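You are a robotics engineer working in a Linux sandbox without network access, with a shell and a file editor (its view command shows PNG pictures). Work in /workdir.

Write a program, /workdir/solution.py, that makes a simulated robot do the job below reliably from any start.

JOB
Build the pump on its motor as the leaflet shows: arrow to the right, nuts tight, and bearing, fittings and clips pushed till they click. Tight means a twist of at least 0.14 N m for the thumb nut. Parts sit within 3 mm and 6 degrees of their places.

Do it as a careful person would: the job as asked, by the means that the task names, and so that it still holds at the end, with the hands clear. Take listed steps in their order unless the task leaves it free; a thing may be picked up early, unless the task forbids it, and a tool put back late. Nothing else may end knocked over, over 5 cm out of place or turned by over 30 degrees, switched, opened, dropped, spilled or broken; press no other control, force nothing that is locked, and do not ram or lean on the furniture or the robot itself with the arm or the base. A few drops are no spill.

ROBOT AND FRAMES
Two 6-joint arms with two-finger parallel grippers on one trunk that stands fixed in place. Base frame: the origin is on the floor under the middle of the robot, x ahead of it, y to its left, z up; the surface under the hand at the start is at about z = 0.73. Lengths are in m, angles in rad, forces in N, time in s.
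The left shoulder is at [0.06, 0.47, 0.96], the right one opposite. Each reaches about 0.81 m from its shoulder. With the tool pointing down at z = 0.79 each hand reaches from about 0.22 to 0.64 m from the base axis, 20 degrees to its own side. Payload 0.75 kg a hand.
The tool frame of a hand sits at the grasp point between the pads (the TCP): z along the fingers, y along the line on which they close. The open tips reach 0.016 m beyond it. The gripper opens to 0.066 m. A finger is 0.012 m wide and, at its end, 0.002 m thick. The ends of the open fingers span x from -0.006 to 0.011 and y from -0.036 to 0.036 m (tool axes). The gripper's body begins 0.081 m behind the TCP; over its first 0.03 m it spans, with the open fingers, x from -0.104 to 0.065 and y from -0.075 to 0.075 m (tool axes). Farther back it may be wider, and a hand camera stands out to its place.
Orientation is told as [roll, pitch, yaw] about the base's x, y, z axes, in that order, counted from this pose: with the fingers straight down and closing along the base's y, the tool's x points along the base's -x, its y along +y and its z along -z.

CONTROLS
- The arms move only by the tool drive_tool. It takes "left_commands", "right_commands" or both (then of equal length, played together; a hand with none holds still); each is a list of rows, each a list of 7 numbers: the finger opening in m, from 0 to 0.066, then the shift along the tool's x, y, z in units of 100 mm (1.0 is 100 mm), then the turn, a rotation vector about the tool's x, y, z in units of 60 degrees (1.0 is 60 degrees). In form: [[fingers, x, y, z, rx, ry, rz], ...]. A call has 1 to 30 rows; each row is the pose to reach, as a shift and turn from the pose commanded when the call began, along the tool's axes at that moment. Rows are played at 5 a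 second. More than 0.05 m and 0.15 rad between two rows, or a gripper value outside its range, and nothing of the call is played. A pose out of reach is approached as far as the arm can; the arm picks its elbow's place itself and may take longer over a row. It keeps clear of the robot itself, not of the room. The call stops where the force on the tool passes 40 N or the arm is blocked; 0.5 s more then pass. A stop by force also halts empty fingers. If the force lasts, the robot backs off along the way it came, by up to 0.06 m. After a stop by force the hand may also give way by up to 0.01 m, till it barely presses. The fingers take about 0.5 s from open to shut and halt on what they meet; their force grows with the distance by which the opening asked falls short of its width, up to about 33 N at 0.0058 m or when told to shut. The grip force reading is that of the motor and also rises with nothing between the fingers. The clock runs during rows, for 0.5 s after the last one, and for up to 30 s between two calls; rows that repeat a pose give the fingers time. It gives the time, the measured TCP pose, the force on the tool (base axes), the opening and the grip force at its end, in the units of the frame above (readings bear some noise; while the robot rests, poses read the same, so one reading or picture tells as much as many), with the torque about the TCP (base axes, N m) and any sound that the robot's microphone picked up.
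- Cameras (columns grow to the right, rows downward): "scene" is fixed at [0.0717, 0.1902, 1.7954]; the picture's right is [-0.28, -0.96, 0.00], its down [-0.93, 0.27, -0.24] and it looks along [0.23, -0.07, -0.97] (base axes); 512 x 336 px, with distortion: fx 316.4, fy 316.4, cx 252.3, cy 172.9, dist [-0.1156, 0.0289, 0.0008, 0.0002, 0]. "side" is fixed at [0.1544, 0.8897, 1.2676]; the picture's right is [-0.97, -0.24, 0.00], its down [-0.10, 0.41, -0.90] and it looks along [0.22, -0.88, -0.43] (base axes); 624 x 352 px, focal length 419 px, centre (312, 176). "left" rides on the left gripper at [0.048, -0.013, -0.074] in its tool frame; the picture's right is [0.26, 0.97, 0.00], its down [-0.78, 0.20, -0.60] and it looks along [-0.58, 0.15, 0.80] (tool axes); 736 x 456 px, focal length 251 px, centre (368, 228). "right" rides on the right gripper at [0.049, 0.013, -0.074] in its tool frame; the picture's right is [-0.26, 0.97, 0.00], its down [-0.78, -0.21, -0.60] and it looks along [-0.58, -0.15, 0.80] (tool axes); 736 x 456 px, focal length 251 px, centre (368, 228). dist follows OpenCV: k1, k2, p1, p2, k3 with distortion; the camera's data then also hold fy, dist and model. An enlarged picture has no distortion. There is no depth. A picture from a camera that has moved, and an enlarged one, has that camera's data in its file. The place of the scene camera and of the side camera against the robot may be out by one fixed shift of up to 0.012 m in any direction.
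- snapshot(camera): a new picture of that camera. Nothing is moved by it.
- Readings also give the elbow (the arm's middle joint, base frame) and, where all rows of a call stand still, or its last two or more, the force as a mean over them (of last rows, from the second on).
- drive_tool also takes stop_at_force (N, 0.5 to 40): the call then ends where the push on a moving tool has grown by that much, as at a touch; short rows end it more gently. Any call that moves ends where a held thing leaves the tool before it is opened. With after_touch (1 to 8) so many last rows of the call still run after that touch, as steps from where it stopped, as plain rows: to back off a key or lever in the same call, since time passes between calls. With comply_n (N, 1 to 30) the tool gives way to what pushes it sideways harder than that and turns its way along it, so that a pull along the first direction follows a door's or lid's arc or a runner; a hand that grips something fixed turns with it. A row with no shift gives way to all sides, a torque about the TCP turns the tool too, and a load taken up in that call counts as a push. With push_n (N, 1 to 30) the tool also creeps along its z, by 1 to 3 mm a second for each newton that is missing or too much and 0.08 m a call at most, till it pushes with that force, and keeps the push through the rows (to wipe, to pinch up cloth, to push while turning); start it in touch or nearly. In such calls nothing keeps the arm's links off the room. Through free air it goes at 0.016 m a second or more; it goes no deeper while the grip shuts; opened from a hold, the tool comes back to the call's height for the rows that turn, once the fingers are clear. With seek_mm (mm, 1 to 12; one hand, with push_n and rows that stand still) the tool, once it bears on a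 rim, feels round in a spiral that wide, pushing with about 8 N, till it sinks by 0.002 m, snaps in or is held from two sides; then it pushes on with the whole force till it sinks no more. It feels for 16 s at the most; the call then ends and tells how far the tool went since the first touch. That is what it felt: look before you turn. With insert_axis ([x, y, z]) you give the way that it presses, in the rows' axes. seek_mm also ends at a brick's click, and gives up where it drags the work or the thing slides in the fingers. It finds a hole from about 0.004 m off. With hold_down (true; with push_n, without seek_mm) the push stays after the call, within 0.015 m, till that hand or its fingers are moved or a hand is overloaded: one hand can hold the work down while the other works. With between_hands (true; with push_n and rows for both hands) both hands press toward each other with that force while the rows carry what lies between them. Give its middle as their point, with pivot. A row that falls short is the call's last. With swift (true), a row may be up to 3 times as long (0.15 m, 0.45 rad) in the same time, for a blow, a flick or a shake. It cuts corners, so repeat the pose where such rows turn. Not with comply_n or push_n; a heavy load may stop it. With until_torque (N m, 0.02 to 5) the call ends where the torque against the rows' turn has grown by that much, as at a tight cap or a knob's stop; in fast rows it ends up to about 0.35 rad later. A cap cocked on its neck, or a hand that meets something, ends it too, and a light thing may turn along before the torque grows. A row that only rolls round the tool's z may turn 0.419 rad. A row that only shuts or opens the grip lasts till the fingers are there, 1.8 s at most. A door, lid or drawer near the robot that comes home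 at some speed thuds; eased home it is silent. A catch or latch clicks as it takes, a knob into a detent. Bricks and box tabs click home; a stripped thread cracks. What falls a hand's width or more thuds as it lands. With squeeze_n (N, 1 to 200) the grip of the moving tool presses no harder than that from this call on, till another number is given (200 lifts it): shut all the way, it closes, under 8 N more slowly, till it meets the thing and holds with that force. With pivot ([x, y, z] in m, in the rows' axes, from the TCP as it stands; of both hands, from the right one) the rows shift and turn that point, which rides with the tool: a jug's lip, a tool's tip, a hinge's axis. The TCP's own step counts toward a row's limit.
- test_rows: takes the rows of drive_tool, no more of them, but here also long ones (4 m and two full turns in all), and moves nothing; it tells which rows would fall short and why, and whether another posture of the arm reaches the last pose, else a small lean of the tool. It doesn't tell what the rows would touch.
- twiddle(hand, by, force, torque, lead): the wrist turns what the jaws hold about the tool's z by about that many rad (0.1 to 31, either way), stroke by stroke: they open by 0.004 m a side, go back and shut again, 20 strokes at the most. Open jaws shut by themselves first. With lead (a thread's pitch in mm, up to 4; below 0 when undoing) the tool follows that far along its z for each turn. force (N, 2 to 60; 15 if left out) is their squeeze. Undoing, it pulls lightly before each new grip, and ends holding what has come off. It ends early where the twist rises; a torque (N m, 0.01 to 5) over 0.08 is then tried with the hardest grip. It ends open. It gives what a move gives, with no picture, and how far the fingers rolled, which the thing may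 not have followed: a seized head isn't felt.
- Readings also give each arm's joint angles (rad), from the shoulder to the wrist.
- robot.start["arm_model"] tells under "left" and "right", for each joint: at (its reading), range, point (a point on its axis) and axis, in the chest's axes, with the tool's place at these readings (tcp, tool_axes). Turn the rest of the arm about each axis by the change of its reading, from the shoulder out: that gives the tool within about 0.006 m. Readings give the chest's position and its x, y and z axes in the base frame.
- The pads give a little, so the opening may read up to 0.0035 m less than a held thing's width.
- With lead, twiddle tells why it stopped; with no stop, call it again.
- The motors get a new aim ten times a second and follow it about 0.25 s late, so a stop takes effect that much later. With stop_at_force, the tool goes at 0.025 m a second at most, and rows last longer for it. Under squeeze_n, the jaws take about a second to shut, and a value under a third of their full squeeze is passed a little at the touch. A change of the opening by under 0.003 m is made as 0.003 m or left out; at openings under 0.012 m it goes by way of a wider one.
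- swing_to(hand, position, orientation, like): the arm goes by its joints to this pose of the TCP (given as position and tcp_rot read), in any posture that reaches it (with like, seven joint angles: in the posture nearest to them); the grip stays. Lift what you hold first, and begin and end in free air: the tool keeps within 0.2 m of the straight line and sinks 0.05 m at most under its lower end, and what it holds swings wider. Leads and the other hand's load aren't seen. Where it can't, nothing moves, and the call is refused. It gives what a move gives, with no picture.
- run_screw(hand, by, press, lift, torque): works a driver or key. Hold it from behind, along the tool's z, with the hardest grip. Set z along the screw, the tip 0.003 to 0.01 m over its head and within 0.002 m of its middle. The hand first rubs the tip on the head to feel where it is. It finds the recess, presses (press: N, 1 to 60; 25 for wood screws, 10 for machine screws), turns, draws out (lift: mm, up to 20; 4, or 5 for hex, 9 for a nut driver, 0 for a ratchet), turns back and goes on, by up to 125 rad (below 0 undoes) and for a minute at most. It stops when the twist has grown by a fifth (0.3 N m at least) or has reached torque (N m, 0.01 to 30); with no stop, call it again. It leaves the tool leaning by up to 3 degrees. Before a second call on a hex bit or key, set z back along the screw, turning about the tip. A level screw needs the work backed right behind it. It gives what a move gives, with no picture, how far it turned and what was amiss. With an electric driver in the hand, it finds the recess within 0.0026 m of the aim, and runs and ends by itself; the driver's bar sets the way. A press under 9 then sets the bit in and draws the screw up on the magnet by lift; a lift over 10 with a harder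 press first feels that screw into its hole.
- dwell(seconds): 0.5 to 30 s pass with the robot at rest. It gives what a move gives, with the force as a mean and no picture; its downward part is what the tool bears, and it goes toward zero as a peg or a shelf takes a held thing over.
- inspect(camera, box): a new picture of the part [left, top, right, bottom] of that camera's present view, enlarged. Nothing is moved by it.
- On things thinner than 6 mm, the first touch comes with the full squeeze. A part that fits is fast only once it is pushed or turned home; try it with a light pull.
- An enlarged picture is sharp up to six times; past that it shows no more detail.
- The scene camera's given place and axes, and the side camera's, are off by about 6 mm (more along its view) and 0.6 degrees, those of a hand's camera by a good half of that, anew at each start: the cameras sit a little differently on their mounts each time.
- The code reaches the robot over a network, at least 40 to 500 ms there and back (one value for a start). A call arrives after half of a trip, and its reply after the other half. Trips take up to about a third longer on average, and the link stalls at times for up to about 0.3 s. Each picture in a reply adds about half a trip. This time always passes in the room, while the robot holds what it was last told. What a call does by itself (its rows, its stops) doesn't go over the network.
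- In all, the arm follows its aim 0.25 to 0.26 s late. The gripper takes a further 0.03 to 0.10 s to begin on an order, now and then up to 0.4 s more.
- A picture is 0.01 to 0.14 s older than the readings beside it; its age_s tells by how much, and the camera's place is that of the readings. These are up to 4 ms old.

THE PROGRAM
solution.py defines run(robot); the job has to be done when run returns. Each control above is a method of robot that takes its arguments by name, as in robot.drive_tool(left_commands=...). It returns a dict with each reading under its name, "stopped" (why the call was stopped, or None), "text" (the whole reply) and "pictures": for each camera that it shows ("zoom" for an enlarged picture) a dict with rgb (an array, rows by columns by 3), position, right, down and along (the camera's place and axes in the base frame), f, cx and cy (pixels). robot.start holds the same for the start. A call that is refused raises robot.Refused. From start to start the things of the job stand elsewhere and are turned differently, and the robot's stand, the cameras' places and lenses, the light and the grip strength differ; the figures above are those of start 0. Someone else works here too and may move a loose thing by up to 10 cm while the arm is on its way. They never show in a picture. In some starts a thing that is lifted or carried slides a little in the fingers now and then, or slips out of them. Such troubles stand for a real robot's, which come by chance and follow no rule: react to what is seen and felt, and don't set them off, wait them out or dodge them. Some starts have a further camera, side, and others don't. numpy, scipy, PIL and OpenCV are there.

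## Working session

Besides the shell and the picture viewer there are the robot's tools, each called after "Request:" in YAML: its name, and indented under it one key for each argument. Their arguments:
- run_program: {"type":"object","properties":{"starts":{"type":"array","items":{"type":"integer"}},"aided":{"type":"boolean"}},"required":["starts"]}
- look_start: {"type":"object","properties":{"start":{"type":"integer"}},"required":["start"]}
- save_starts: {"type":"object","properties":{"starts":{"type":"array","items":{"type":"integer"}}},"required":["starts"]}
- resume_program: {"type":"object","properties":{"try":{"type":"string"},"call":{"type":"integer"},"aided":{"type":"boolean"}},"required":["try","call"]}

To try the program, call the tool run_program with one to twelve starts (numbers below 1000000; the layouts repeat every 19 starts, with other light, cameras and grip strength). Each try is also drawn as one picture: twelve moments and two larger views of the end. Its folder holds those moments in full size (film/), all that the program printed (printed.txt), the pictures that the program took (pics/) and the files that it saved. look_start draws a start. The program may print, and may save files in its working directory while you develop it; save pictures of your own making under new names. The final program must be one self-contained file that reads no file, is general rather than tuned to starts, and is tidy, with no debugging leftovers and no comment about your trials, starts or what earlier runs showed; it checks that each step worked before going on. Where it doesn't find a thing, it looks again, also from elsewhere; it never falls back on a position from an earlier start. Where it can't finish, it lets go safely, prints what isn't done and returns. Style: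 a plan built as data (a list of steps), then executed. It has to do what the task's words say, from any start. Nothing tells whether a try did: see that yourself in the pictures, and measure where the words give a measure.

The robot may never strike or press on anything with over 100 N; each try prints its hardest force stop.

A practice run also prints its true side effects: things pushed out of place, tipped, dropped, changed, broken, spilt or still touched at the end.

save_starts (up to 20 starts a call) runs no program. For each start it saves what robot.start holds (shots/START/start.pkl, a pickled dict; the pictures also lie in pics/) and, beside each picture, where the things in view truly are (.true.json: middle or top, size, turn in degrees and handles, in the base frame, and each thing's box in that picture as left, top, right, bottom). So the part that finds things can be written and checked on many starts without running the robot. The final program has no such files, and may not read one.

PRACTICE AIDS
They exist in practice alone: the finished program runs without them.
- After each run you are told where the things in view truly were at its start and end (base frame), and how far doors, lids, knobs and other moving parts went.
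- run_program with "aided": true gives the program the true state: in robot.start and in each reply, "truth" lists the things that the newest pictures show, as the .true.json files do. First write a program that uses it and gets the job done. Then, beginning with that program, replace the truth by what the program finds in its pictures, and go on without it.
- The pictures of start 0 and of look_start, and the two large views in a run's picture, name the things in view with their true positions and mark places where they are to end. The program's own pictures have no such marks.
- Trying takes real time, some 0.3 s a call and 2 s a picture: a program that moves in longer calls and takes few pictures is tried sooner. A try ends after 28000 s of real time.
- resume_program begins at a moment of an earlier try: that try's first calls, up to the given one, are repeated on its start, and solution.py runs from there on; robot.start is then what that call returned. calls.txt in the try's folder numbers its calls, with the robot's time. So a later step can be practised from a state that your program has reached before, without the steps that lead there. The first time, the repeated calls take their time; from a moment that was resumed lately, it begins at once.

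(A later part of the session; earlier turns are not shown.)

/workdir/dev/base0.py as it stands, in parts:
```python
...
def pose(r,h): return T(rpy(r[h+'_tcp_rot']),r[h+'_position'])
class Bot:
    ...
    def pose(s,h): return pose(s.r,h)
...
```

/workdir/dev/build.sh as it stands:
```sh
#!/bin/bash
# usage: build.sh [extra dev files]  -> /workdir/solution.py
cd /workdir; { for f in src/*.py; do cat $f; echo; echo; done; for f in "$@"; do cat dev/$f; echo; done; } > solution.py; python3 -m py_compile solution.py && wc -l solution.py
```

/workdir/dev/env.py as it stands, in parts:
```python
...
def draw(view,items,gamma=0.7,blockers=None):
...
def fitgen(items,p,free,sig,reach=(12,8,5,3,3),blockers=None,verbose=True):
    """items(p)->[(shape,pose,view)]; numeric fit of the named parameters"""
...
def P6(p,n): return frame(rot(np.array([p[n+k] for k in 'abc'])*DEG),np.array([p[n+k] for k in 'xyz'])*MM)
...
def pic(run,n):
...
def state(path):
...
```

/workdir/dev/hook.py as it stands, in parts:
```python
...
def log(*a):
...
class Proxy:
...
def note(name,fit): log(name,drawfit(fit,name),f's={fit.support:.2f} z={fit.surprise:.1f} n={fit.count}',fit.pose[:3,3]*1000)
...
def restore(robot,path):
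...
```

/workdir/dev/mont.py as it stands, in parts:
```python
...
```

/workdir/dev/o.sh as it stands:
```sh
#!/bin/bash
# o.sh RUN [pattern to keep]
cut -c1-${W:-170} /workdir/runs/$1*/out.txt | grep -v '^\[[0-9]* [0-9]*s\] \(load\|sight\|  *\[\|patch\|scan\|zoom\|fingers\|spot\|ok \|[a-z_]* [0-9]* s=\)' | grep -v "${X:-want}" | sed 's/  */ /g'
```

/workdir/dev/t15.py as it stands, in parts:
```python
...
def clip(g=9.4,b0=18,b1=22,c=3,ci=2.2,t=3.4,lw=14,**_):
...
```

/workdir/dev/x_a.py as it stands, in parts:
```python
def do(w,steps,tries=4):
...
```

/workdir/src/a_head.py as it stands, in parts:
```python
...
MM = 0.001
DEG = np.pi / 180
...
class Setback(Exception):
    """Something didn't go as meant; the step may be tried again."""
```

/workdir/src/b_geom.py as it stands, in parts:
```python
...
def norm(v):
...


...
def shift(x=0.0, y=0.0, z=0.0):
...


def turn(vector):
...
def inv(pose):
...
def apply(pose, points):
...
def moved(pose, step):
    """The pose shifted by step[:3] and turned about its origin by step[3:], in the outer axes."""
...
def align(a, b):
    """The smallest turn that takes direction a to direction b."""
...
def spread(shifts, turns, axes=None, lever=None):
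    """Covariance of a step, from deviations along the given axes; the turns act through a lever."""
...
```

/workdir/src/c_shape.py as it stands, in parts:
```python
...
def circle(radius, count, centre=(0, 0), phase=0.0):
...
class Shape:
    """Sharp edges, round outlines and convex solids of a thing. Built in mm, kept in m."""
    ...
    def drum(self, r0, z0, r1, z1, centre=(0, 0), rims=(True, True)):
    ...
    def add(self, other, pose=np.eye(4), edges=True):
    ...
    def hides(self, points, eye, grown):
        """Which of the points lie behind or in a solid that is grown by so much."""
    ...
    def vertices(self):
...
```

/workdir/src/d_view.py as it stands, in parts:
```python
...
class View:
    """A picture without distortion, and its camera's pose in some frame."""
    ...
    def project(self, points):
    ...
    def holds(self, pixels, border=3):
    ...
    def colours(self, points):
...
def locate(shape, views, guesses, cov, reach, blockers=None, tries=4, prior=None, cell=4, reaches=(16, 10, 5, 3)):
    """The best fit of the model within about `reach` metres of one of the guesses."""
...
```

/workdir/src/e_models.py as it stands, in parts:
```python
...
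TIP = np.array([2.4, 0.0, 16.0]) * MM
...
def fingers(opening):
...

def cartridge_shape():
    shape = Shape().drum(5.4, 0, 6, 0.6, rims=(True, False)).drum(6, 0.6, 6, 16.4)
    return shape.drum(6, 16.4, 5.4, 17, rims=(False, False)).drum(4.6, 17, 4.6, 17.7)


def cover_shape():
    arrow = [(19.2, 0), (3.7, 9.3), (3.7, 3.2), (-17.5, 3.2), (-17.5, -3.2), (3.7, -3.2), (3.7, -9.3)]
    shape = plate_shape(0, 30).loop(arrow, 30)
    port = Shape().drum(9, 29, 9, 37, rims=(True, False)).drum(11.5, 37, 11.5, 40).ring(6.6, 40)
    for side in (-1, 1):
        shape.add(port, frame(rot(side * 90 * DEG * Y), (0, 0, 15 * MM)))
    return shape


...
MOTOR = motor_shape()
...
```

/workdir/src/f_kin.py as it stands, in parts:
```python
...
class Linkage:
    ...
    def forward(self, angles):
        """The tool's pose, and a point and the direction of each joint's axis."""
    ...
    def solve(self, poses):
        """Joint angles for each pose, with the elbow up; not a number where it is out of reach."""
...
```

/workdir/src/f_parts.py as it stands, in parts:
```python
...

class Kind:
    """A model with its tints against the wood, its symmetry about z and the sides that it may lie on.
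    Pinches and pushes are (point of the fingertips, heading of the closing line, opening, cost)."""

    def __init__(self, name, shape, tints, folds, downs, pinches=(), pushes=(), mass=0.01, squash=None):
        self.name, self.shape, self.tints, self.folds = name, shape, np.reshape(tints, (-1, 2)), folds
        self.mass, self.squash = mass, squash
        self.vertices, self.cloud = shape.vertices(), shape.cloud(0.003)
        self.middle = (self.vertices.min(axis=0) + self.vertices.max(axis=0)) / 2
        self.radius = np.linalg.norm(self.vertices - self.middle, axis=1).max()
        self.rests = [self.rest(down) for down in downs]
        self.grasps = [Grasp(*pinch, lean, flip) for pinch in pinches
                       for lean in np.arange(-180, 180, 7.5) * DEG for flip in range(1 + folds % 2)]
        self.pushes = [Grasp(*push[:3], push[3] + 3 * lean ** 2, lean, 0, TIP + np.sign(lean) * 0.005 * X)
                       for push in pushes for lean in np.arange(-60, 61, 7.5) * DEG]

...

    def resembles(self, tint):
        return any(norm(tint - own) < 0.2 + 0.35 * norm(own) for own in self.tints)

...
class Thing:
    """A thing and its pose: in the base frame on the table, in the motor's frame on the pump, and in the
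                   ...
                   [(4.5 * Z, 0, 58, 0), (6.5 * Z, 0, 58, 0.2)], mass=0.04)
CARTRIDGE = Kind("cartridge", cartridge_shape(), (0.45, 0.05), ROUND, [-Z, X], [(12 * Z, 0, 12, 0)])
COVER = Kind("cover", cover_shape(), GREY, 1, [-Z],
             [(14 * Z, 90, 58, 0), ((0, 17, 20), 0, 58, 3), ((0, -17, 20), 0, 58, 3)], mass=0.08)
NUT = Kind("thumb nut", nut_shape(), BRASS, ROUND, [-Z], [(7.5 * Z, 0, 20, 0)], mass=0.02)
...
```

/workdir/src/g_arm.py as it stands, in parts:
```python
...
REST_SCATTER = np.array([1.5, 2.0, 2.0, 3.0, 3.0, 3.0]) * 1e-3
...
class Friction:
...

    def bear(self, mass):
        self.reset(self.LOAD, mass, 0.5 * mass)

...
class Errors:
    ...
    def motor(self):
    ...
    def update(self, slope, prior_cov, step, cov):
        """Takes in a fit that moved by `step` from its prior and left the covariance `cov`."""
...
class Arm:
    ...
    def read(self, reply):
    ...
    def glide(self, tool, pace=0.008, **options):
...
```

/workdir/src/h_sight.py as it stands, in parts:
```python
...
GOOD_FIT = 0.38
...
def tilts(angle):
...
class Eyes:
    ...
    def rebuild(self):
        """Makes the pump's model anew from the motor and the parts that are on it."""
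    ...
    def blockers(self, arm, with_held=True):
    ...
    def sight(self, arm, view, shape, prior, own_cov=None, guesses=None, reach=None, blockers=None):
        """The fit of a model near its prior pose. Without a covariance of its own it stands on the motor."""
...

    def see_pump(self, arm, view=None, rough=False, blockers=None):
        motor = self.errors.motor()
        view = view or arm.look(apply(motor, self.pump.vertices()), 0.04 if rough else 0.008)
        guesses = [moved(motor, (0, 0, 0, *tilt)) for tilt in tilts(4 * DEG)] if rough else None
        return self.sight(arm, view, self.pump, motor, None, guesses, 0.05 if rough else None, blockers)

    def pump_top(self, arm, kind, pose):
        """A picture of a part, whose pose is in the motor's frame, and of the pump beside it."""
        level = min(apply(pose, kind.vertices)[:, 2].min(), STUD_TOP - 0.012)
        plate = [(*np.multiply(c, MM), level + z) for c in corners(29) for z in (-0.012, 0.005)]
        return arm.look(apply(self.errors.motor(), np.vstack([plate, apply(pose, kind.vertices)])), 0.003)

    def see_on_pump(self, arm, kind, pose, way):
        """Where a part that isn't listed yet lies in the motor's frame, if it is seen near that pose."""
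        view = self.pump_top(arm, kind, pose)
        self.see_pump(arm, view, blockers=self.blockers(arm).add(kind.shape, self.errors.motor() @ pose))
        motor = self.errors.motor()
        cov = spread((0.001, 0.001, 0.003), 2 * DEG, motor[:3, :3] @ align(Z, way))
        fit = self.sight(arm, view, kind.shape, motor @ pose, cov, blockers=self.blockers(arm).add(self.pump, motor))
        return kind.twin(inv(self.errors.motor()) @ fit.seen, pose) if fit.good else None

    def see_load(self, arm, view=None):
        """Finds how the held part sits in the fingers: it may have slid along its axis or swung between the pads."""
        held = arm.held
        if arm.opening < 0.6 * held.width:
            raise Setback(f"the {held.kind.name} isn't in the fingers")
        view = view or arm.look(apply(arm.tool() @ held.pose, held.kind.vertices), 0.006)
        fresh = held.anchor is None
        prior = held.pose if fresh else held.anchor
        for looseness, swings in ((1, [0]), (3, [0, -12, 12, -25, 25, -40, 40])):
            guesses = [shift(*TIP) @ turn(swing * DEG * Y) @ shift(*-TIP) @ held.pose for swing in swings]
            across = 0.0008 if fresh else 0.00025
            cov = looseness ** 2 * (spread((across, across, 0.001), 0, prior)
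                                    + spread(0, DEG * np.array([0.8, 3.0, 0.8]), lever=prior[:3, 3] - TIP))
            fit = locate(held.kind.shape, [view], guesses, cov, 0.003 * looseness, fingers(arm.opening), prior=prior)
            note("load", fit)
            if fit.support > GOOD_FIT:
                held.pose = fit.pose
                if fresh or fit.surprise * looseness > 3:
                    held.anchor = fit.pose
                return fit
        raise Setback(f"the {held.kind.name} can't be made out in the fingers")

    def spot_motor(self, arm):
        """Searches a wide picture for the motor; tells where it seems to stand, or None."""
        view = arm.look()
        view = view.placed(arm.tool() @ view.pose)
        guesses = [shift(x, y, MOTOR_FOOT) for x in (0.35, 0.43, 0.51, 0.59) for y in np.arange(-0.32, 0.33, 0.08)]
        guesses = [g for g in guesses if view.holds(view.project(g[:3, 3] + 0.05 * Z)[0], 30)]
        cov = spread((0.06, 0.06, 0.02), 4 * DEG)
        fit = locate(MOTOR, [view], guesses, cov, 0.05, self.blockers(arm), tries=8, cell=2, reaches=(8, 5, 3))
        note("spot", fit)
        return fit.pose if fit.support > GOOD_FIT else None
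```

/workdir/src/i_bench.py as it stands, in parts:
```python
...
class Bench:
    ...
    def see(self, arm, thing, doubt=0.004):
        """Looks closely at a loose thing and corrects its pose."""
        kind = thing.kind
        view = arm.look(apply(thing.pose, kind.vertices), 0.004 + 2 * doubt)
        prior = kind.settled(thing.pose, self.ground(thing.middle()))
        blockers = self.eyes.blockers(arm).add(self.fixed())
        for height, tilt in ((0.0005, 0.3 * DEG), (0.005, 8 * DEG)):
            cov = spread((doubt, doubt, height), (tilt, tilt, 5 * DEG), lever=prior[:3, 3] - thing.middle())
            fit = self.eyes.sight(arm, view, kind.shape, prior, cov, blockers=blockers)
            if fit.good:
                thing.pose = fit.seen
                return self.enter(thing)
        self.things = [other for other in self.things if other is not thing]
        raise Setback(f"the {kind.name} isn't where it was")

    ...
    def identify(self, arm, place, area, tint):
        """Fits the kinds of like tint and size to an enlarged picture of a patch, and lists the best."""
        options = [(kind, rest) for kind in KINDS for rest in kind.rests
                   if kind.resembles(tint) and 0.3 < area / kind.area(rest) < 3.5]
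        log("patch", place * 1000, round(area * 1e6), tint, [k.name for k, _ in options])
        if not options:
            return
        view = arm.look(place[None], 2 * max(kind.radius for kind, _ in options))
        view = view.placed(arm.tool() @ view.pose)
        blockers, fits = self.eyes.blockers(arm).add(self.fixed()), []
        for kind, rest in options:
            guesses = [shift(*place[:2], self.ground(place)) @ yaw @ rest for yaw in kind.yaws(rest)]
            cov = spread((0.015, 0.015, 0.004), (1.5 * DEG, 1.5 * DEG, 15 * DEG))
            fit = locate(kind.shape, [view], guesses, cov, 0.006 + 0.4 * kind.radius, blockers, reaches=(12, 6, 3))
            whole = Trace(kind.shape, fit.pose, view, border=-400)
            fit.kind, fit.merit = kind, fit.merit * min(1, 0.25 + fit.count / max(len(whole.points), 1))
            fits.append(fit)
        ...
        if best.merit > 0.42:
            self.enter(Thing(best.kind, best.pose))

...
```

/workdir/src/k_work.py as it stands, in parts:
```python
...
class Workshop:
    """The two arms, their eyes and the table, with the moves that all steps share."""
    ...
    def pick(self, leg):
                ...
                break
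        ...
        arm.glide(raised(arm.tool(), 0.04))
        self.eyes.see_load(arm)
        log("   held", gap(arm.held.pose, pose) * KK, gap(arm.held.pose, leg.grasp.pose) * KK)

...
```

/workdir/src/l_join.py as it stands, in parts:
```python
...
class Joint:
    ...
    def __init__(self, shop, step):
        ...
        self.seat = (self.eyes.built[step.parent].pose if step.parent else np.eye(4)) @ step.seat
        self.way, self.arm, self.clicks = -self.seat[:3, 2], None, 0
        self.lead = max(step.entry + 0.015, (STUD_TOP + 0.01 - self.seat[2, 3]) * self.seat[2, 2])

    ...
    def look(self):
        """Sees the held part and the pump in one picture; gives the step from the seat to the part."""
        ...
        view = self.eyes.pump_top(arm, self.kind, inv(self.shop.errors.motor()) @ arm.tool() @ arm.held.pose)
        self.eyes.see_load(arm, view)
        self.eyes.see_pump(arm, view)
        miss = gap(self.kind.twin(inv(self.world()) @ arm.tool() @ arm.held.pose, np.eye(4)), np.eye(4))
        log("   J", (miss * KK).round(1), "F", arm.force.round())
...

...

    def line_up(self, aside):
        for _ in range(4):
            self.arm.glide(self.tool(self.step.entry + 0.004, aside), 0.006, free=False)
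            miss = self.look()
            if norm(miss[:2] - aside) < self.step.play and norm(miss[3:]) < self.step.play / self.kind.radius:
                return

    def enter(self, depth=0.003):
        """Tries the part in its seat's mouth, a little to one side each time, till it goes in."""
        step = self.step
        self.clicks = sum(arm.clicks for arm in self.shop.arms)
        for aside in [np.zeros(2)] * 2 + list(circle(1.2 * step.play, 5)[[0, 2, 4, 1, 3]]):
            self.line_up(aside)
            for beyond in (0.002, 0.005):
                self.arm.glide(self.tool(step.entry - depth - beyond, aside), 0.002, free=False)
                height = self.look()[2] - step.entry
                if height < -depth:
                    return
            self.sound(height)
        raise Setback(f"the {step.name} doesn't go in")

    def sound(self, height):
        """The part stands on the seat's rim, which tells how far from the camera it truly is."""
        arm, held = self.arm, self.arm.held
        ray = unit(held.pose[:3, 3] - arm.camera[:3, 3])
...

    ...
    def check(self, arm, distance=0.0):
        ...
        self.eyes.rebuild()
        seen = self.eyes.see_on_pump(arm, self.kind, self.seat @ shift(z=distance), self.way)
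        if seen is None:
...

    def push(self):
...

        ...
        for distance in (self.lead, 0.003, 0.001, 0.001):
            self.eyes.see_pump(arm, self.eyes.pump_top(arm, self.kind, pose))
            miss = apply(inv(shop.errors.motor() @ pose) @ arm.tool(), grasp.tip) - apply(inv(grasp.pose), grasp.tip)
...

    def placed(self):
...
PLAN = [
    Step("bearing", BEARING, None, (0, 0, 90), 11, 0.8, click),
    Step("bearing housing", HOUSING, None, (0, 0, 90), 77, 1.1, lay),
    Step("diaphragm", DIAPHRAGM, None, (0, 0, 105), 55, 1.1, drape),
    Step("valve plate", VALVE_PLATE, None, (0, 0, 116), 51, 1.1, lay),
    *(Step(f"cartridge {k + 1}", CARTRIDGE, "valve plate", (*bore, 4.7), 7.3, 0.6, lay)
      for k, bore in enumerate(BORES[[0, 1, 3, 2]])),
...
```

View /workdir/dev/m.png

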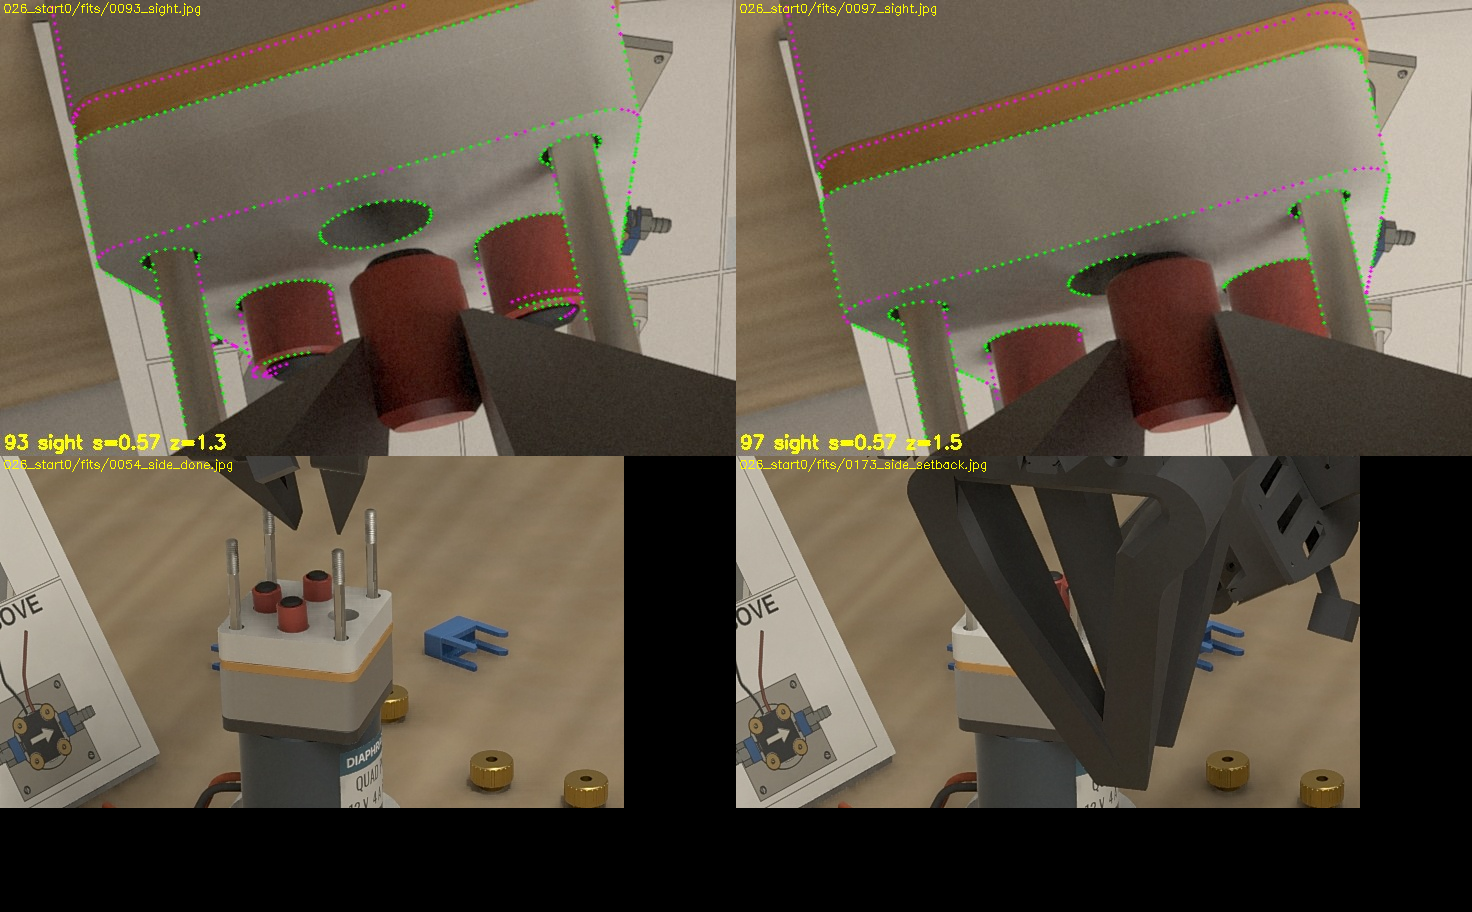

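```bash
cd /workdir/dev && ls ../runs/026_start0/pics/*.png | xargs -n1 basename | tr '\n' ' '; cat > t40.py <<'E'
from env import *
w=state('../runs/026_start0/state_setback.pkl'); arm=w.arms[1]
ns=[int(os.path.basename(f)[:3]) for f in sorted(glob.glob('../runs/026_start0/pics/*_zoom.png'))]
ns=[n for n in ns if pic('026_start0',n)['position'][1]<.5][-14:-1:3]
base=Shape().add(MOTOR)
for k in ('bearing housing','diaphragm','valve plate'): t=w.eyes.built[k]; base.add(t.kind.shape,t.pose)
V=[]
for n in ns:
    v=View(pic('026_start0',n)); 
    a=w.arms[1]; a.joints=a.linkage.solve(v.pose@inv(inv(Workshop(w.robot).arms[1].linkage.forward(a.joints*0+Workshop(w.robot).arms[1].joints)[0])@Workshop(w.robot).arms[1].picture.pose))
    v=v.placed(inv(w.errors.motor())@a.tool()@a.camera); tool=v.pose@inv(a.camera)
    B=Shape().add(fingers(.0105),tool).add(CARTRIDGE.shape,tool@a.held.pose)
    for k in (1,2,3): B.add(CARTRIDGE.shape,w.eyes.built[f'cartridge {k}'].pose)
    f=locate(base,[v],[np.eye(4)],spread(.003,1*DEG),.004,B); v=v.placed(inv(f.pose)@v.pose); print(n,round(f.support,2),v.f); V.append(v)
def cart(p):
    r,h=p['r'],p['h']
    return Shape().drum(p['r0'],0,r,p['c0'],rims=(True,False)).drum(r,p['c0'],r,h-p['c1']).drum(r,h-p['c1'],p['r1'],h,rims=(False,True)).drum(p['r2'],h,p['r2'],h+p['h2'])
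p=dict(r=6,h=17,r0=5,c0=1.5,c1=.6,r1=5.4,r2=4.6,h2=1)
flip=shift(z=.009)@turn(np.pi*X)@shift(z=-.009)
for i in range(len(V)): p.update({f'{i}{k}':0 for k in 'xyzabc'})
G=[]
for v in V:
    f=locate(cart(p),[v.placed(arm.camera)],[shift(*TIP)@turn(s*DEG*Y)@shift(*-TIP)@arm.held.pose@flip for s in (0,-6,6,-12,12)],spread(.001,3*DEG),.003,fingers(.0105)); G.append(f.pose)
def items(p): return [(cart(p),g@P6(p,str(i)),v.placed(arm.camera)) for i,(v,g) in enumerate(zip(V,G))]
free=[k for k in p if k!='r' and k[-1]!='c' or k=='c']
p=fitgen(items,p,free,{k:1. for k in free},reach=(8,5,3,3),blockers=fingers(.0105))
ims=[]
for s,P,v in items(p)[:4]:
    im=draw(v,[(s,P)],.6,fingers(.0105)); c=v.project(apply(P,.009*Z))[0].astype(int); c=np.clip(c,(120,120),(736-120,456-120))
    ims.append(cv2.resize(im[c[1]-120:c[1]+120,c[0]-120:c[0]+120],(368,368))); print(apply(P,.009*Z)*1000)
S=cart(p); im2=[]
for v in V[:2]:
    tool=v.pose@inv(arm.camera); B=Shape().add(fingers(.0105),tool).add(CARTRIDGE.shape,tool@arm.held.pose).add(base); it=[]
    for k in (2,3):
        g=w.eyes.built[f'cartridge {k}'].pose; f=locate(S,[v],[g],spread((.0003,.0003,.002),1*DEG),.002,B); print(k,f.support,f.pose[:3,3]*1000); it.append((S,f.pose))
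    im2.append(draw(v,it,.6,B))
cv2.imwrite('m.png',np.vstack([np.hstack(ims),np.hstack(im2)]))
E
python3 t40.py
```

```text
359_zoom.png 363_left.png 364_zoom.png 365_zoom.png 368_zoom.png 370_zoom.png 373_zoom.png 375_zoom.png 377_zoom.png 379_zoom.png 381_zoom.png 383_zoom.png 386_zoom.png 388_zoom.png 390_zoom.png 394_zoom.png 395_zoom.png 399_left.png 400_zoom.png 402_zoom.png 404_zoom.png 407_zoom.png 410_zoom.png 412_zoom.png 414_zoom.png 416_zoom.png 418_zoom.png 420_zoom.png 422_zoom.png 424_zoom.png 426_zoom.png 429_zoom.png 431_zoom.png 435_zoom.png 436_zoom.png 440_right.png 441_zoom.png 443_zoom.png 445_zoom.png 448_zoom.png 450_zoom.png 453_zoom.png 456_zoom.png 462_right.png 463_zoom.png 465_zoom.png 466_zoom.png 470_right.png 471_zoom.png 474_right.png 475_zoom.png 477_zoom.png 479_zoom.png 481_zoom.png 483_zoom.png 486_zoom.png 489_zoom.png 491_zoom.png 493_zoom.png 495_zoom.png 497_zoom.png 499_zoom.png 501_zoom.png 503_zoom.png 505_zoom.png 507_zoom.png 509_zoom.png 511_zoom.png 513_zoom.png 515_zoom.png 517_zoom.png 520_zoom.png 522_zoom.png 524_zoom.png 526_zoom.png 528_zoom.png 530_zoom.png 532_zoom.png 534_zoom.png 536_zoom.png 538_zoom.png 540_zoom.png 542_zoom.png 544_zoom.png 546_zoom.png 548_zoom.png 550_zoom.png 553_zoom.png 555_zoom.png 557_zoom.png 559_zoom.png 561_zoom.png 563_zoom.png 565_zoom.png 567_zoom.png 569_zoom.png 571_zoom.png 573_zoom.png 575_zoom.png 577_zoom.png 579_zoom.png 580_zoom.png 584_zoom.png 586_zoom.png 553 0.42 865.6
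559 0.43 885.7
565 0.44 865.6
571 0.46 921.4
577 0.45 906.8
h=18.00(0.05), r0=4.42(0.04), c0=1.47(0.02), c1=1.53(0.04), r1=3.79(0.07), r2=3.81(0.08), h2=-0.10(0.07), 0x=-0.12(0.06), 0y=0.81(0.23), 0z=0.12(0.04), 0a=-0.87(0.25), 0b=-0.14(0.20), 1x=-0.24(0.05), 1y=2.41(0.23), 1z=1.08(0.06), 1a=4.60(0.26), 1b=0.29(0.20), 2x=-0.16(0.06), 2y=0.93(0.25), 2z=0.33(0.06), 2a=0.69(0.29), 2b=0.19(0.21), 3x=0.13(0.05), 3y=-0.84(0.23), 3z=-0.07(0.04), 3a=-0.32(0.26), 3b=-0.09(0.19), 4x=-0.08(0.05), 4y=0.61(0.24), 4z=0.07(0.04), 4a=-1.17(0.25), 4b=-0.19(0.18) | support [0.74 0.77 0.63 0.69 0.71]
[ 4.429 -0.117 17.572]
[ 4.647  0.007 17.144]
[ 4.742 -0.079 16.757]
[ 4.726  0.013 16.972]
2 0.0 [  0.16   15.347 120.7  ]
3 0.0 [ -0.413 -16.392 120.7  ]
2 0.36829250908970085 [  0.164  15.479 121.609]
3 0.4826870835460441 [ -0.235 -15.718 119.837]
```

View /workdir/dev/m.png

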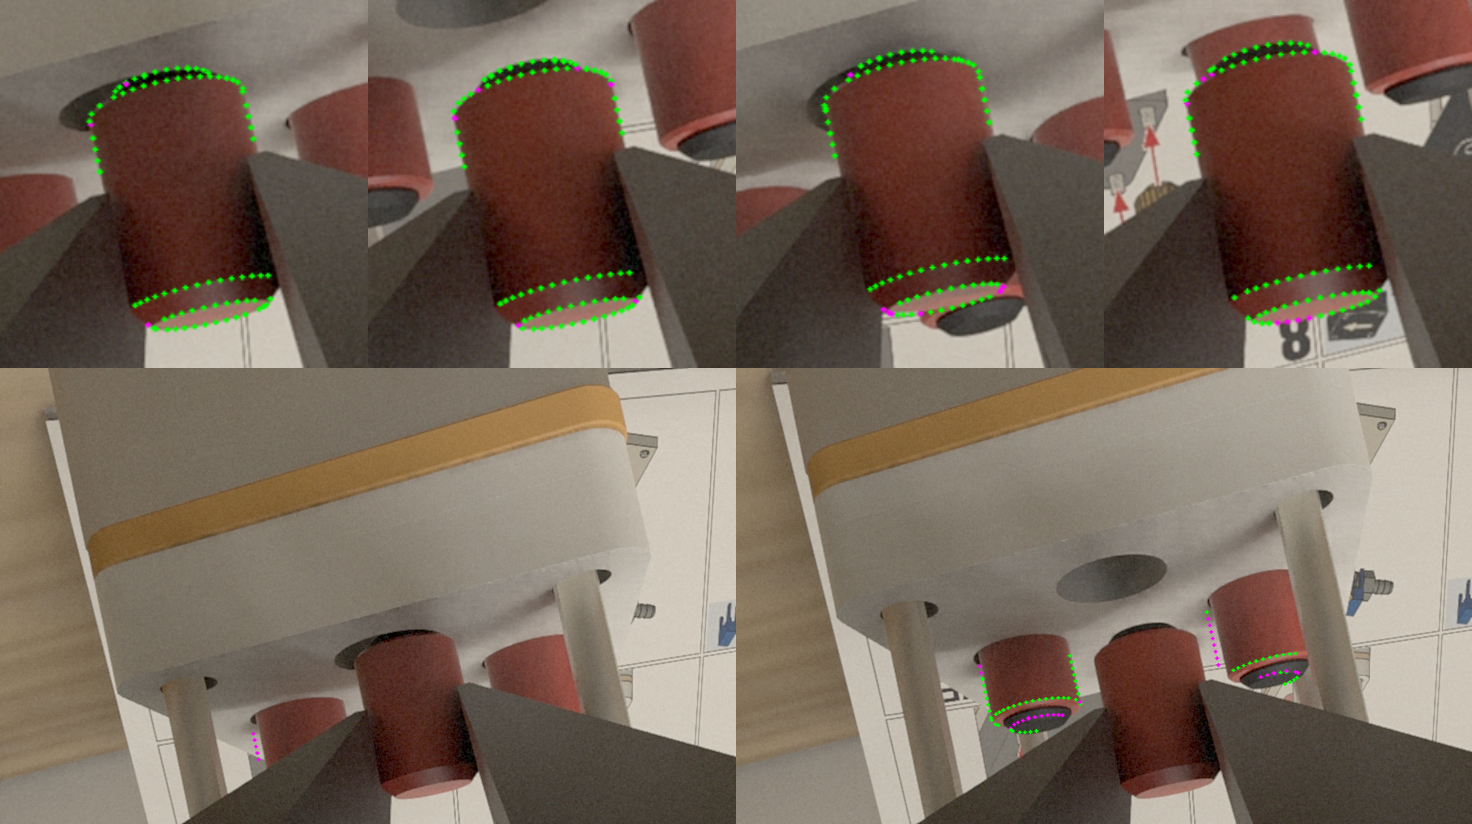

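```bash
cd /workdir && cat > dev/ed.py <<'E'
def sub(f,a,b):
    f='/workdir/src/'+f if '/' not in f else f
    s=open(f).read(); assert s.count(a)==1,(f,a,s.count(a)); open(f,'w').write(s.replace(a,b))
def between(f,a,b,new):
    f='/workdir/src/'+f if '/' not in f else f
    s=open(f).read(); i=s.index(a); j=s.index(b,i+1) if b else len(s); open(f,'w').write(s[:i]+new+s[j:])
E
python3 - <<'E'
import sys; sys.path.insert(0,'dev')
from ed import *
between('e_models.py','def cartridge_shape','def cover_shape','''def cartridge_shape():
    shape = Shape().drum(4.5, 0, 6, 1.5, rims=(True, False)).drum(6, 1.5, 6, 16.4)
    return shape.drum(6, 16.4, 5.4, 17, rims=(False, False)).drum(4.7, 17, 3.9, 18)


''')
sub('l_join.py','(*bore, 4.7), 7.3, 0.6','(*bore, 4), 8, 0.9')
sub('f_parts.py','''class Kind:
    """A model''','''def hoop(radius, z, count=16):
    return np.column_stack([circle(radius, count), np.full(count, z)]) * MM


class Mark:
    """A patch of colour that tells a thing from itself turned round, and the mix of channels that shows it."""

    def __init__(self, marked, plain, mix, reverse):
        self.patches, self.mix, self.reverse = (marked, plain), mix, reverse

    def evidence(self, shape, pose, view, blockers):
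        eye, tones = view.pose[:3, 3], []
        for patch in self.patches:
            points = apply(pose, patch[~shape.hides(patch, apply(inv(pose), eye), -0.06 * MM)])
            points = points[~blockers.hides(points, eye, 0.8 * MM) & view.holds(view.project(points)[0])]
            if len(points) < 3:
                return 0.0
            tones.append(np.median(np.log(view.colours(points) + 6) @ self.mix))
        return tones[0] - tones[1] - 0.5


WINGS = np.array([(x, s * y, 30) for x, y in ((5, 4.5), (5, 6.5), (7, 5), (9, 4.6)) for s in (-1, 1)]) * MM
ARROW = Mark(WINGS, WINGS * (-1, 1, 1), (0, 3, 0), turn(np.pi * Z))
BLACK_END = Mark(np.vstack([hoop(2.5, 18), hoop(4.3, 17.5)]), np.vstack([hoop(6, z) for z in (4, 9, 14)]),
                 (-1.6, 1.6, 0), shift(z=0.018) @ turn(np.pi * X))


class Kind:
    """A model''')
sub('f_parts.py','mass=0.01, squash=None):','mass=0.01, squash=None, mark=None):')
sub('f_parts.py','self.mass, self.squash = mass, squash','self.mass, self.squash, self.mark = mass, squash, mark')
sub('f_parts.py','''    def resembles(self''','''    def is_reversed(self, pose, view, blockers):
        if not self.mark:
            return False
        own, other = (self.mark.evidence(self.shape, p, view, blockers) for p in (pose, pose @ self.mark.reverse))
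        log("   mark", self.name, round(own, 2), round(other, 2))
        return other > own + 0.2

    def resembles(self''')
sub('f_parts.py','[(12 * Z, 0, 12, 0)])','[(12 * Z, 0, 12, 0)], mark=BLACK_END)')
sub('f_parts.py','0, 58, 3)], mass=0.08)','0, 58, 3)], mass=0.08, mark=ARROW)')
sub('i_bench.py','''                thing.pose = fit.seen
                return self.enter(thing)
''','''                reverse = kind.is_reversed(fit.pose, fit.traces[0].view, blockers)
                thing.pose = fit.seen @ kind.mark.reverse if reverse else fit.seen
                self.enter(thing)
                if reverse:
                    raise Setback(f"the {kind.name} lies the other way round")
                return
''')
sub('i_bench.py','''            self.enter(Thing(best.kind, best.pose))''','''            reverse = best.kind.is_reversed(best.pose, view, blockers)
            self.enter(Thing(best.kind, best.pose @ best.kind.mark.reverse if reverse else best.pose))''')
sub('g_arm.py','''    def bear(self, mass):''','''    def doubt(self):
        """Makes the next rest count for more."""
        self.cov[self.DRIFT, self.DRIFT] += np.diag(1.3 * REST_SCATTER) ** 2

    def bear(self, mass):''')
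between('l_join.py','    def line_up','    def sound','''    def line_up(self, aside):
        for _ in range(4):
            self.arm.friction.doubt()
            self.arm.glide(self.tool(self.step.entry + 0.005, aside), 0.006)
            miss = self.look()
            if norm(miss[:2] - aside) < 1.3 * self.step.play and norm(miss[3:]) < self.step.play / self.kind.radius:
                return

    def enter(self, depth=0.003):
        """Tries the part in its seat's mouth, against the last miss and a little to one side, till it goes in."""
        step, trim = self.step, np.zeros(2)
        self.clicks = sum(arm.clicks for arm in self.shop.arms)
        for aside in [np.zeros(2)] * 3 + list(circle(1.2 * step.play, 5)[[0, 2, 4, 1, 3]]):
            self.line_up(aside)
            for beyond in (0.002, 0.005):
                self.arm.glide(self.tool(step.entry - depth - beyond, aside + trim), 0.002, free=False)
                miss = self.look()
                if miss[2] < step.entry - depth:
                    return
            self.sound(miss[2] - step.entry)
            trim = np.clip(trim + 0.6 * (aside - miss[:2]), -0.003, 0.003)
        raise Setback(f"the {step.name} doesn't go in")

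''')
E
cat > dev/x_t.py <<'E'
def run(robot):
    w,_=restore(Proxy(robot),'/workdir/runs/026_start0/state_cartridge_3.pkl')
    for k in (1,2,3): w.eyes.built[f'cartridge {k}'].pose[2,3]=120*MM
    w.eyes.rebuild()
    do(w,PLAN[7:9])
E
dev/build.sh hook.py x_a.py x_t.py
```

```text
1979 solution.py
```

Request:
resume_program:
  try: "026_start0"
  call: 381

```text
start 0: the program ran to its end; ended at 868 s after 77 calls; force stops 0; side effects: quad valve is still touched; picture: runs/027_start0/film.png
truly, at the start (base frame, m): bearing housing middle [0.259, 0.318, 0.741], turned -129.0 degrees; pump diaphragm middle [0.614, 0.382, 0.735], turned 68.0 degrees; valve plate middle [0.376, 0.145, 0.736], turned -18.0 degrees; valve cartridge middle [0.248, 0.166, 0.739], turned -177.0 degrees; valve cartridge middle [0.295, 0.192, 0.739], turned 119.0 degrees; valve cartridge middle [0.541, 0.153, 0.739], turned 93.0 degrees; valve cartridge middle [0.386, -0.007, 0.736], turned -105.0 degrees; pump cover middle [0.27, -0.081, 0.745], turned -123.0 degrees; drive bearing middle [0.349, -0.015, 0.737], turned 174.0 degrees; thumb nut middle [0.363, -0.102, 0.737], turned 104.0 degrees; thumb nut middle [0.344, -0.186, 0.737], turned 27.0 degrees; thumb nut middle [0.477, -0.168, 0.737], turned -171.0 degrees; thumb nut middle [0.41, -0.11, 0.737], turned 145.0 degrees; port fitting middle [0.505, 0.257, 0.742], turned 76.0 degrees; port clip middle [0.561, -0.21, 0.737], turned 168.0 degrees; port fitting middle [0.311, -0.244, 0.742], turned 54.0 degrees
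truly, at the end (base frame, m): bearing housing middle [0.46, 0.0, 0.833], turned -91.0 degrees; pump diaphragm middle [0.46, 0.0, 0.842], turned -1.0 degrees; valve plate middle [0.461, -0.001, 0.892], turned 0.0 degrees; valve cartridge middle [0.461, -0.016, 0.899], turned -91.0 degrees; valve cartridge middle [0.461, 0.015, 0.901], turned -126.0 degrees; valve cartridge middle [0.477, 0.0, 0.899], turned 162.0 degrees; valve cartridge middle [0.444, -0.001, 0.9], turned -12.0 degrees; pump cover middle [0.27, -0.081, 0.745], turned -123.0 degrees; thumb nut middle [0.363, -0.102, 0.737], turned 104.0 degrees; thumb nut middle [0.344, -0.186, 0.737], turned 27.0 degrees; thumb nut middle [0.477, -0.168, 0.737], turned -171.0 degrees; thumb nut middle [0.41, -0.11, 0.737], turned 145.0 degrees; port fitting middle [0.505, 0.257, 0.742], turned 76.0 degrees; port clip middle [0.561, -0.21, 0.737], turned 168.0 degrees; port fitting middle [0.311, -0.244, 0.742], turned 54.0 degrees; port clip middle [0.459, -0.249, 0.737], turned -25.0 degrees
```

```bash
cd /workdir && dev/o.sh 027 | head -120
```

```text
[381 177s] STEP cartridge 4
[381 180s] LEG cartridge right 128 False 6.27 [384.82 -6.71 734.24] [ 372. -292.79 736. ]
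[386 192s] mark cartridge 0.0 -0.67
[388 195s] mark cartridge 0.0 -0.85
[388 195s] miss [ 6.14 -10.04 35.22]
[390 198s] mark cartridge 0.0 -1.3
[390 198s] miss [-1.42 -5.26 6.1 ]
[392 201s] mark cartridge 0.0 -1.43
[392 201s] miss [-0.87 -2.52 4.8 ]
[394 203s] mark cartridge 0.0 -1.49
[394 203s] miss [ 1.82 -1.06 3.16]
[395 204s] grip 0.0105 32.9
[397 208s] held [-0.17 1.28 0.29 0.81 0.29 1.03] [1.63 0.21 3.42 0.76 0.47 0.97]
[403 227s] LEG cartridge right 52 True 3.65 [ 365.86 -280.3 735.13] [440.25 0.86 852.38]
[407 233s] mark cartridge 0.79 0.0
[409 236s] mark cartridge 0.87 -0.48
[409 236s] miss [-12.81 4.88 21.79]
[411 238s] mark cartridge 0.87 -0.48
[411 238s] miss [1.34 1.8 1.61]
[413 240s] mark cartridge 0.86 -0.48
[413 240s] miss [0.35 0.16 1.09]
[414 242s] grip 0.0105 32.7
[416 246s] held [ 0.01 -0.02 -0.2 -0.21 -2.32 0.26] [ 0.39 0.23 0.86 -0.48 -2.15 0.6 ]
[419 257s] J [-3.4 0.4 61.2 1. -0.7 -0. ] F [ 0. 1. -1.]
[421 260s] J [-0.9 -0.6 60.9 -0.8 -0.7 0. ] F [-0. 1. 1.]
[423 265s] J [-1.8 -1.1 14.2 -0.1 -0.4 -0. ] F [ 1. -1. -1.]
[425 268s] J [ 0.7 1.5 14.3 0.1 0.4 -0. ] F [-0. -0. -1.]
[427 271s] J [-0.3 -0.5 12.3 0.1 -0. 0. ] F [ 0. 1. -1.]
[429 279s] J [ 0.6 -0.7 6. -0.2 -0.1 -0. ] F [1. 2. 0.]
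[431 293s] J [ 0.6 -1.9 3.5 -0.6 -0.2 0. ] F [-0. 0. 2.]
[433 310s] SETBACK the cartridge can't be made out in the fingers
[434 314s] SAVED setback call 434 clock None
[438 338s] J [-1.1 -0.2 56.6 1.1 -0.6 0. ] F [0. 2. 0.]
[440 343s] J [-0.6 0.4 13.7 -2.8 -0.1 -0. ] F [-0. -0. 0.]
[442 352s] J [ 0.8 -1.4 4.2 0.3 0.1 0. ] F [0. 1. 0.]
[444 365s] J [ 0.5 -1.7 3. 2.8 -0.3 0. ] F [ 0. -0. 0.]
[446 380s] SETBACK the cartridge can't be made out in the fingers
[447 384s] SAVED setback call 447 clock None
[451 403s] J [-1.2 -1. 61.1 -1.8 0.8 0. ] F [-1. -1. -0.]
[453 410s] J [ 1.6 -0.6 23.6 9.4 0.2 0. ] F [ 0. 2. -1.]
[455 420s] SETBACK the cartridge can't be made out in the fingers
[456 423s] SAVED setback call 456 clock None
[457 431s] SETBACK no hand can get at the place
[458 432s] SAVED setback call 458 clock None
```

```bash
cd /workdir && grep "^\[\(429\|431\|433\) " runs/027_start0/out.txt | cut -c1-120; f=runs/027_start0/fits; ls $f | grep side
```

```text
[429 278s] load 25 s=0.56 z=0.2 n=102 [12.4   0.21 24.08]
[429 279s] sight 26 s=0.56 z=0.7 n=441 [456.81   1.19 732.42]
[429 279s]    J [ 0.6 -0.7  6.  -0.2 -0.1 -0. ] F [1. 2. 0.]
[431 293s] load 27 s=0.41 z=0.3 n=98 [12.37  0.16 24.1 ]
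[431 293s] sight 28 s=0.44 z=2.6 n=459 [455.46   1.19 732.92]
[431 293s]    J [ 0.6 -1.9  3.5 -0.6 -0.2  0. ] F [-0.  0.  2.]
[433 309s] load 29 s=0.35 z=0.7 n=94 [12.34  0.21 23.65]
[433 310s] load 30 s=0.37 z=0.5 n=96 [12.64  0.28 23.56]
[433 310s] SETBACK the cartridge can't be made out in the fingers
0031_side_setback.jpg
0042_side_setback.jpg
0051_side_setback.jpg
0052_side_setback.jpg
```

```bash
cd /workdir && f=runs/027_start0/fits; python3 dev/mont.py dev/m.png 2 1 1 $f/0026_sight.jpg $f/0028_sight.jpg $f/0029_load.jpg $f/0042_side_setback.jpg
```

```text
(no output)
```

View /workdir/dev/m.png

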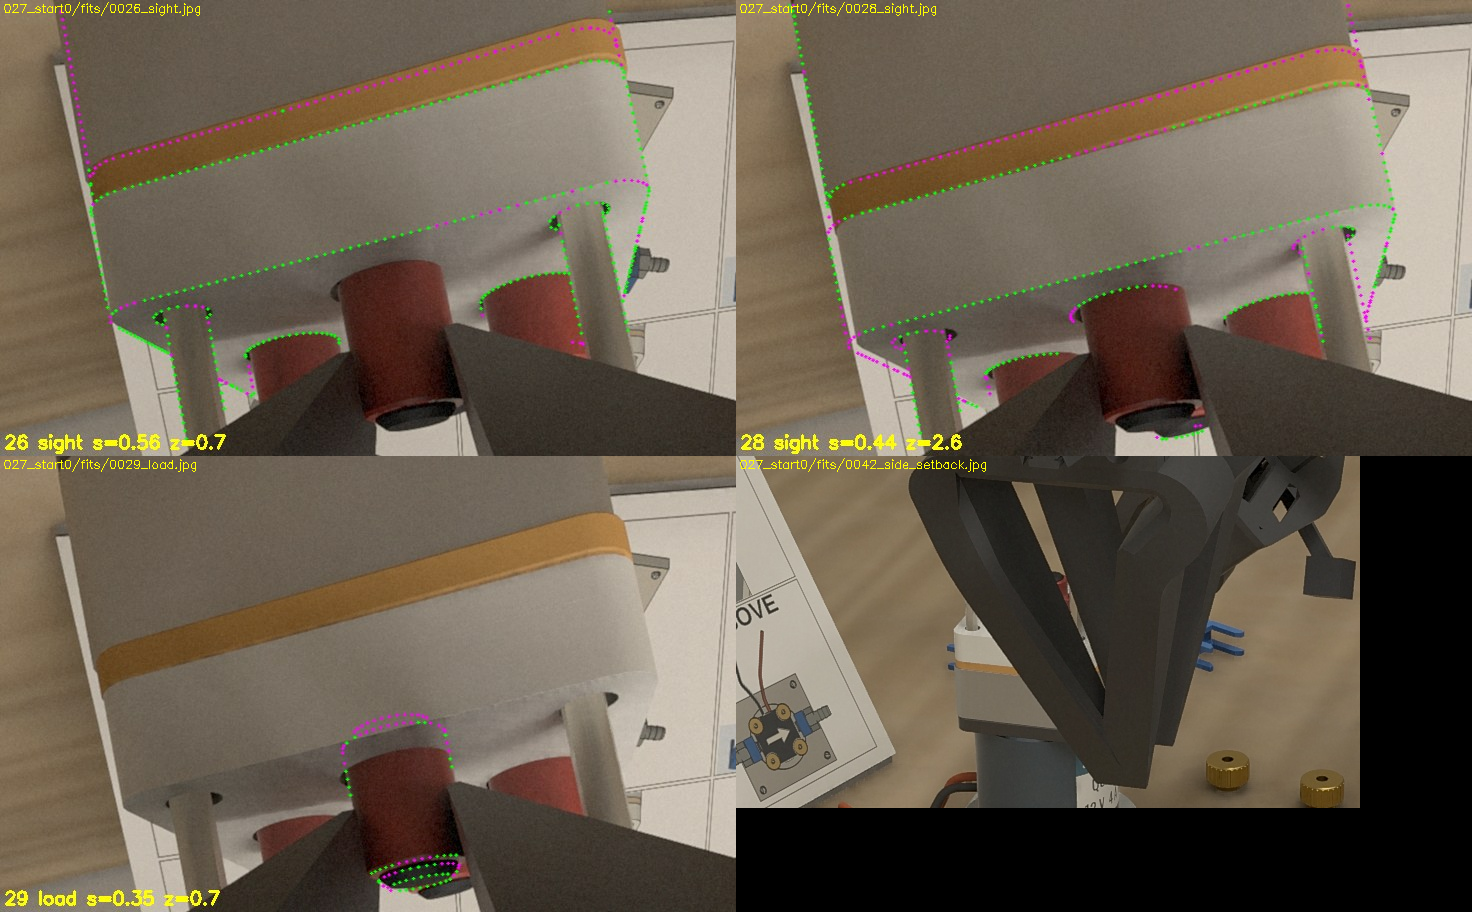

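```bash
cd /workdir && python3 - <<'E'
import sys; sys.path.insert(0,'dev')
from ed import *
between('h_sight.py','    def see_pump','    def pump_top','''    def see_pump(self, arm, view=None, rough=False, blockers=None, guide=None):
        """Fits the pump, or only the part of it that is named as the guide."""
        motor, shape = self.errors.motor(), self.pump
        if guide:
            shape = Shape().add(shape, edges=False).add(self.built[guide].kind.shape, self.built[guide].pose)
        view = view or arm.look(apply(motor, shape.vertices()), 0.04 if rough else 0.008)
        guesses = [moved(motor, (0, 0, 0, *tilt)) for tilt in tilts(4 * DEG)] if rough else None
        return self.sight(arm, view, shape, motor, None, guesses, 0.05 if rough else None, blockers)

''')
sub('h_sight.py','def see_on_pump(self, arm, kind, pose, way):','def see_on_pump(self, arm, kind, pose, guide=None):')
sub('h_sight.py','blockers=self.blockers(arm).add(kind.shape, self.errors.motor() @ pose))','blockers=self.blockers(arm).add(kind.shape, self.errors.motor() @ pose), guide=guide)')
sub('h_sight.py','2 * DEG, motor[:3, :3] @ align(Z, way))','2 * DEG, motor @ pose)')
between('h_sight.py','    def see_load','    def spot_motor','''    def see_load(self, arm, view=None):
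        """Finds how the held part sits in the fingers: it may have slid along its axis or swung between the pads.
        Tells whether it could be made out."""
        held = arm.held
        if arm.opening < 0.6 * held.width:
            raise Setback(f"the {held.kind.name} isn't in the fingers")
        view = view or arm.look(apply(arm.tool() @ held.pose, held.kind.vertices), 0.006)
        blockers = fingers(arm.opening).add(self.pump, inv(arm.tool()) @ self.errors.motor(), edges=False)
        fresh = held.anchor is None
        prior = held.pose if fresh else held.anchor
        for looseness, swings in ((1, [0]), (3, [0, -12, 12, -25, 25, -40, 40])):
            guesses = [shift(*TIP) @ turn(swing * DEG * Y) @ shift(*-TIP) @ held.pose for swing in swings]
            across = 0.0008 if fresh else 0.00025
            cov = looseness ** 2 * (spread((across, across, 0.001), 0, prior)
                                    + spread(0, DEG * np.array([0.8, 3.0, 0.8]), lever=prior[:3, 3] - TIP))
            fit = locate(held.kind.shape, [view], guesses, cov, 0.003 * looseness, blockers, prior=prior)
            note("load", fit)
            if fit.support > GOOD_FIT:
                held.pose = fit.pose
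                if fresh or fit.surprise * looseness > 3:
                    held.anchor = fit.pose
                return True
        return False

''')
sub('k_work.py','''        self.eyes.see_load(arm)
        log("   held"''','''        if not self.eyes.see_load(arm):
            raise Setback(f"the {kind.name} can't be made out in the fingers")
        log("   held"''')
sub('l_join.py','self.way, self.arm, self.clicks = -self.seat[:3, 2], None, 0','self.way, self.arm, self.clicks, self.inside = -self.seat[:3, 2], None, np.inf, False')
sub('l_join.py','''        self.eyes.see_load(arm, view)
        self.eyes.see_pump(arm, view)
''','''        if not self.eyes.see_load(arm, view) and not self.inside:
            raise Setback(f"the {self.step.name} can't be made out in the fingers")
        self.eyes.see_pump(arm, view, guide=self.step.parent)
''')
sub('l_join.py','''                if miss[2] < step.entry - depth:
                    return
''','''                if miss[2] < step.entry - depth:
                    self.inside = True
                    return
''')
sub('l_join.py','self.seat @ shift(z=distance), self.way)','self.seat @ shift(z=distance), self.step.parent)')
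sub('l_join.py','self.eyes.see_pump(arm, self.eyes.pump_top(arm, self.kind, pose))','self.eyes.see_pump(arm, self.eyes.pump_top(arm, self.kind, pose), guide=self.step.parent)')
E
dev/build.sh hook.py x_a.py x_t.py
```

```text
1987 solution.py
```

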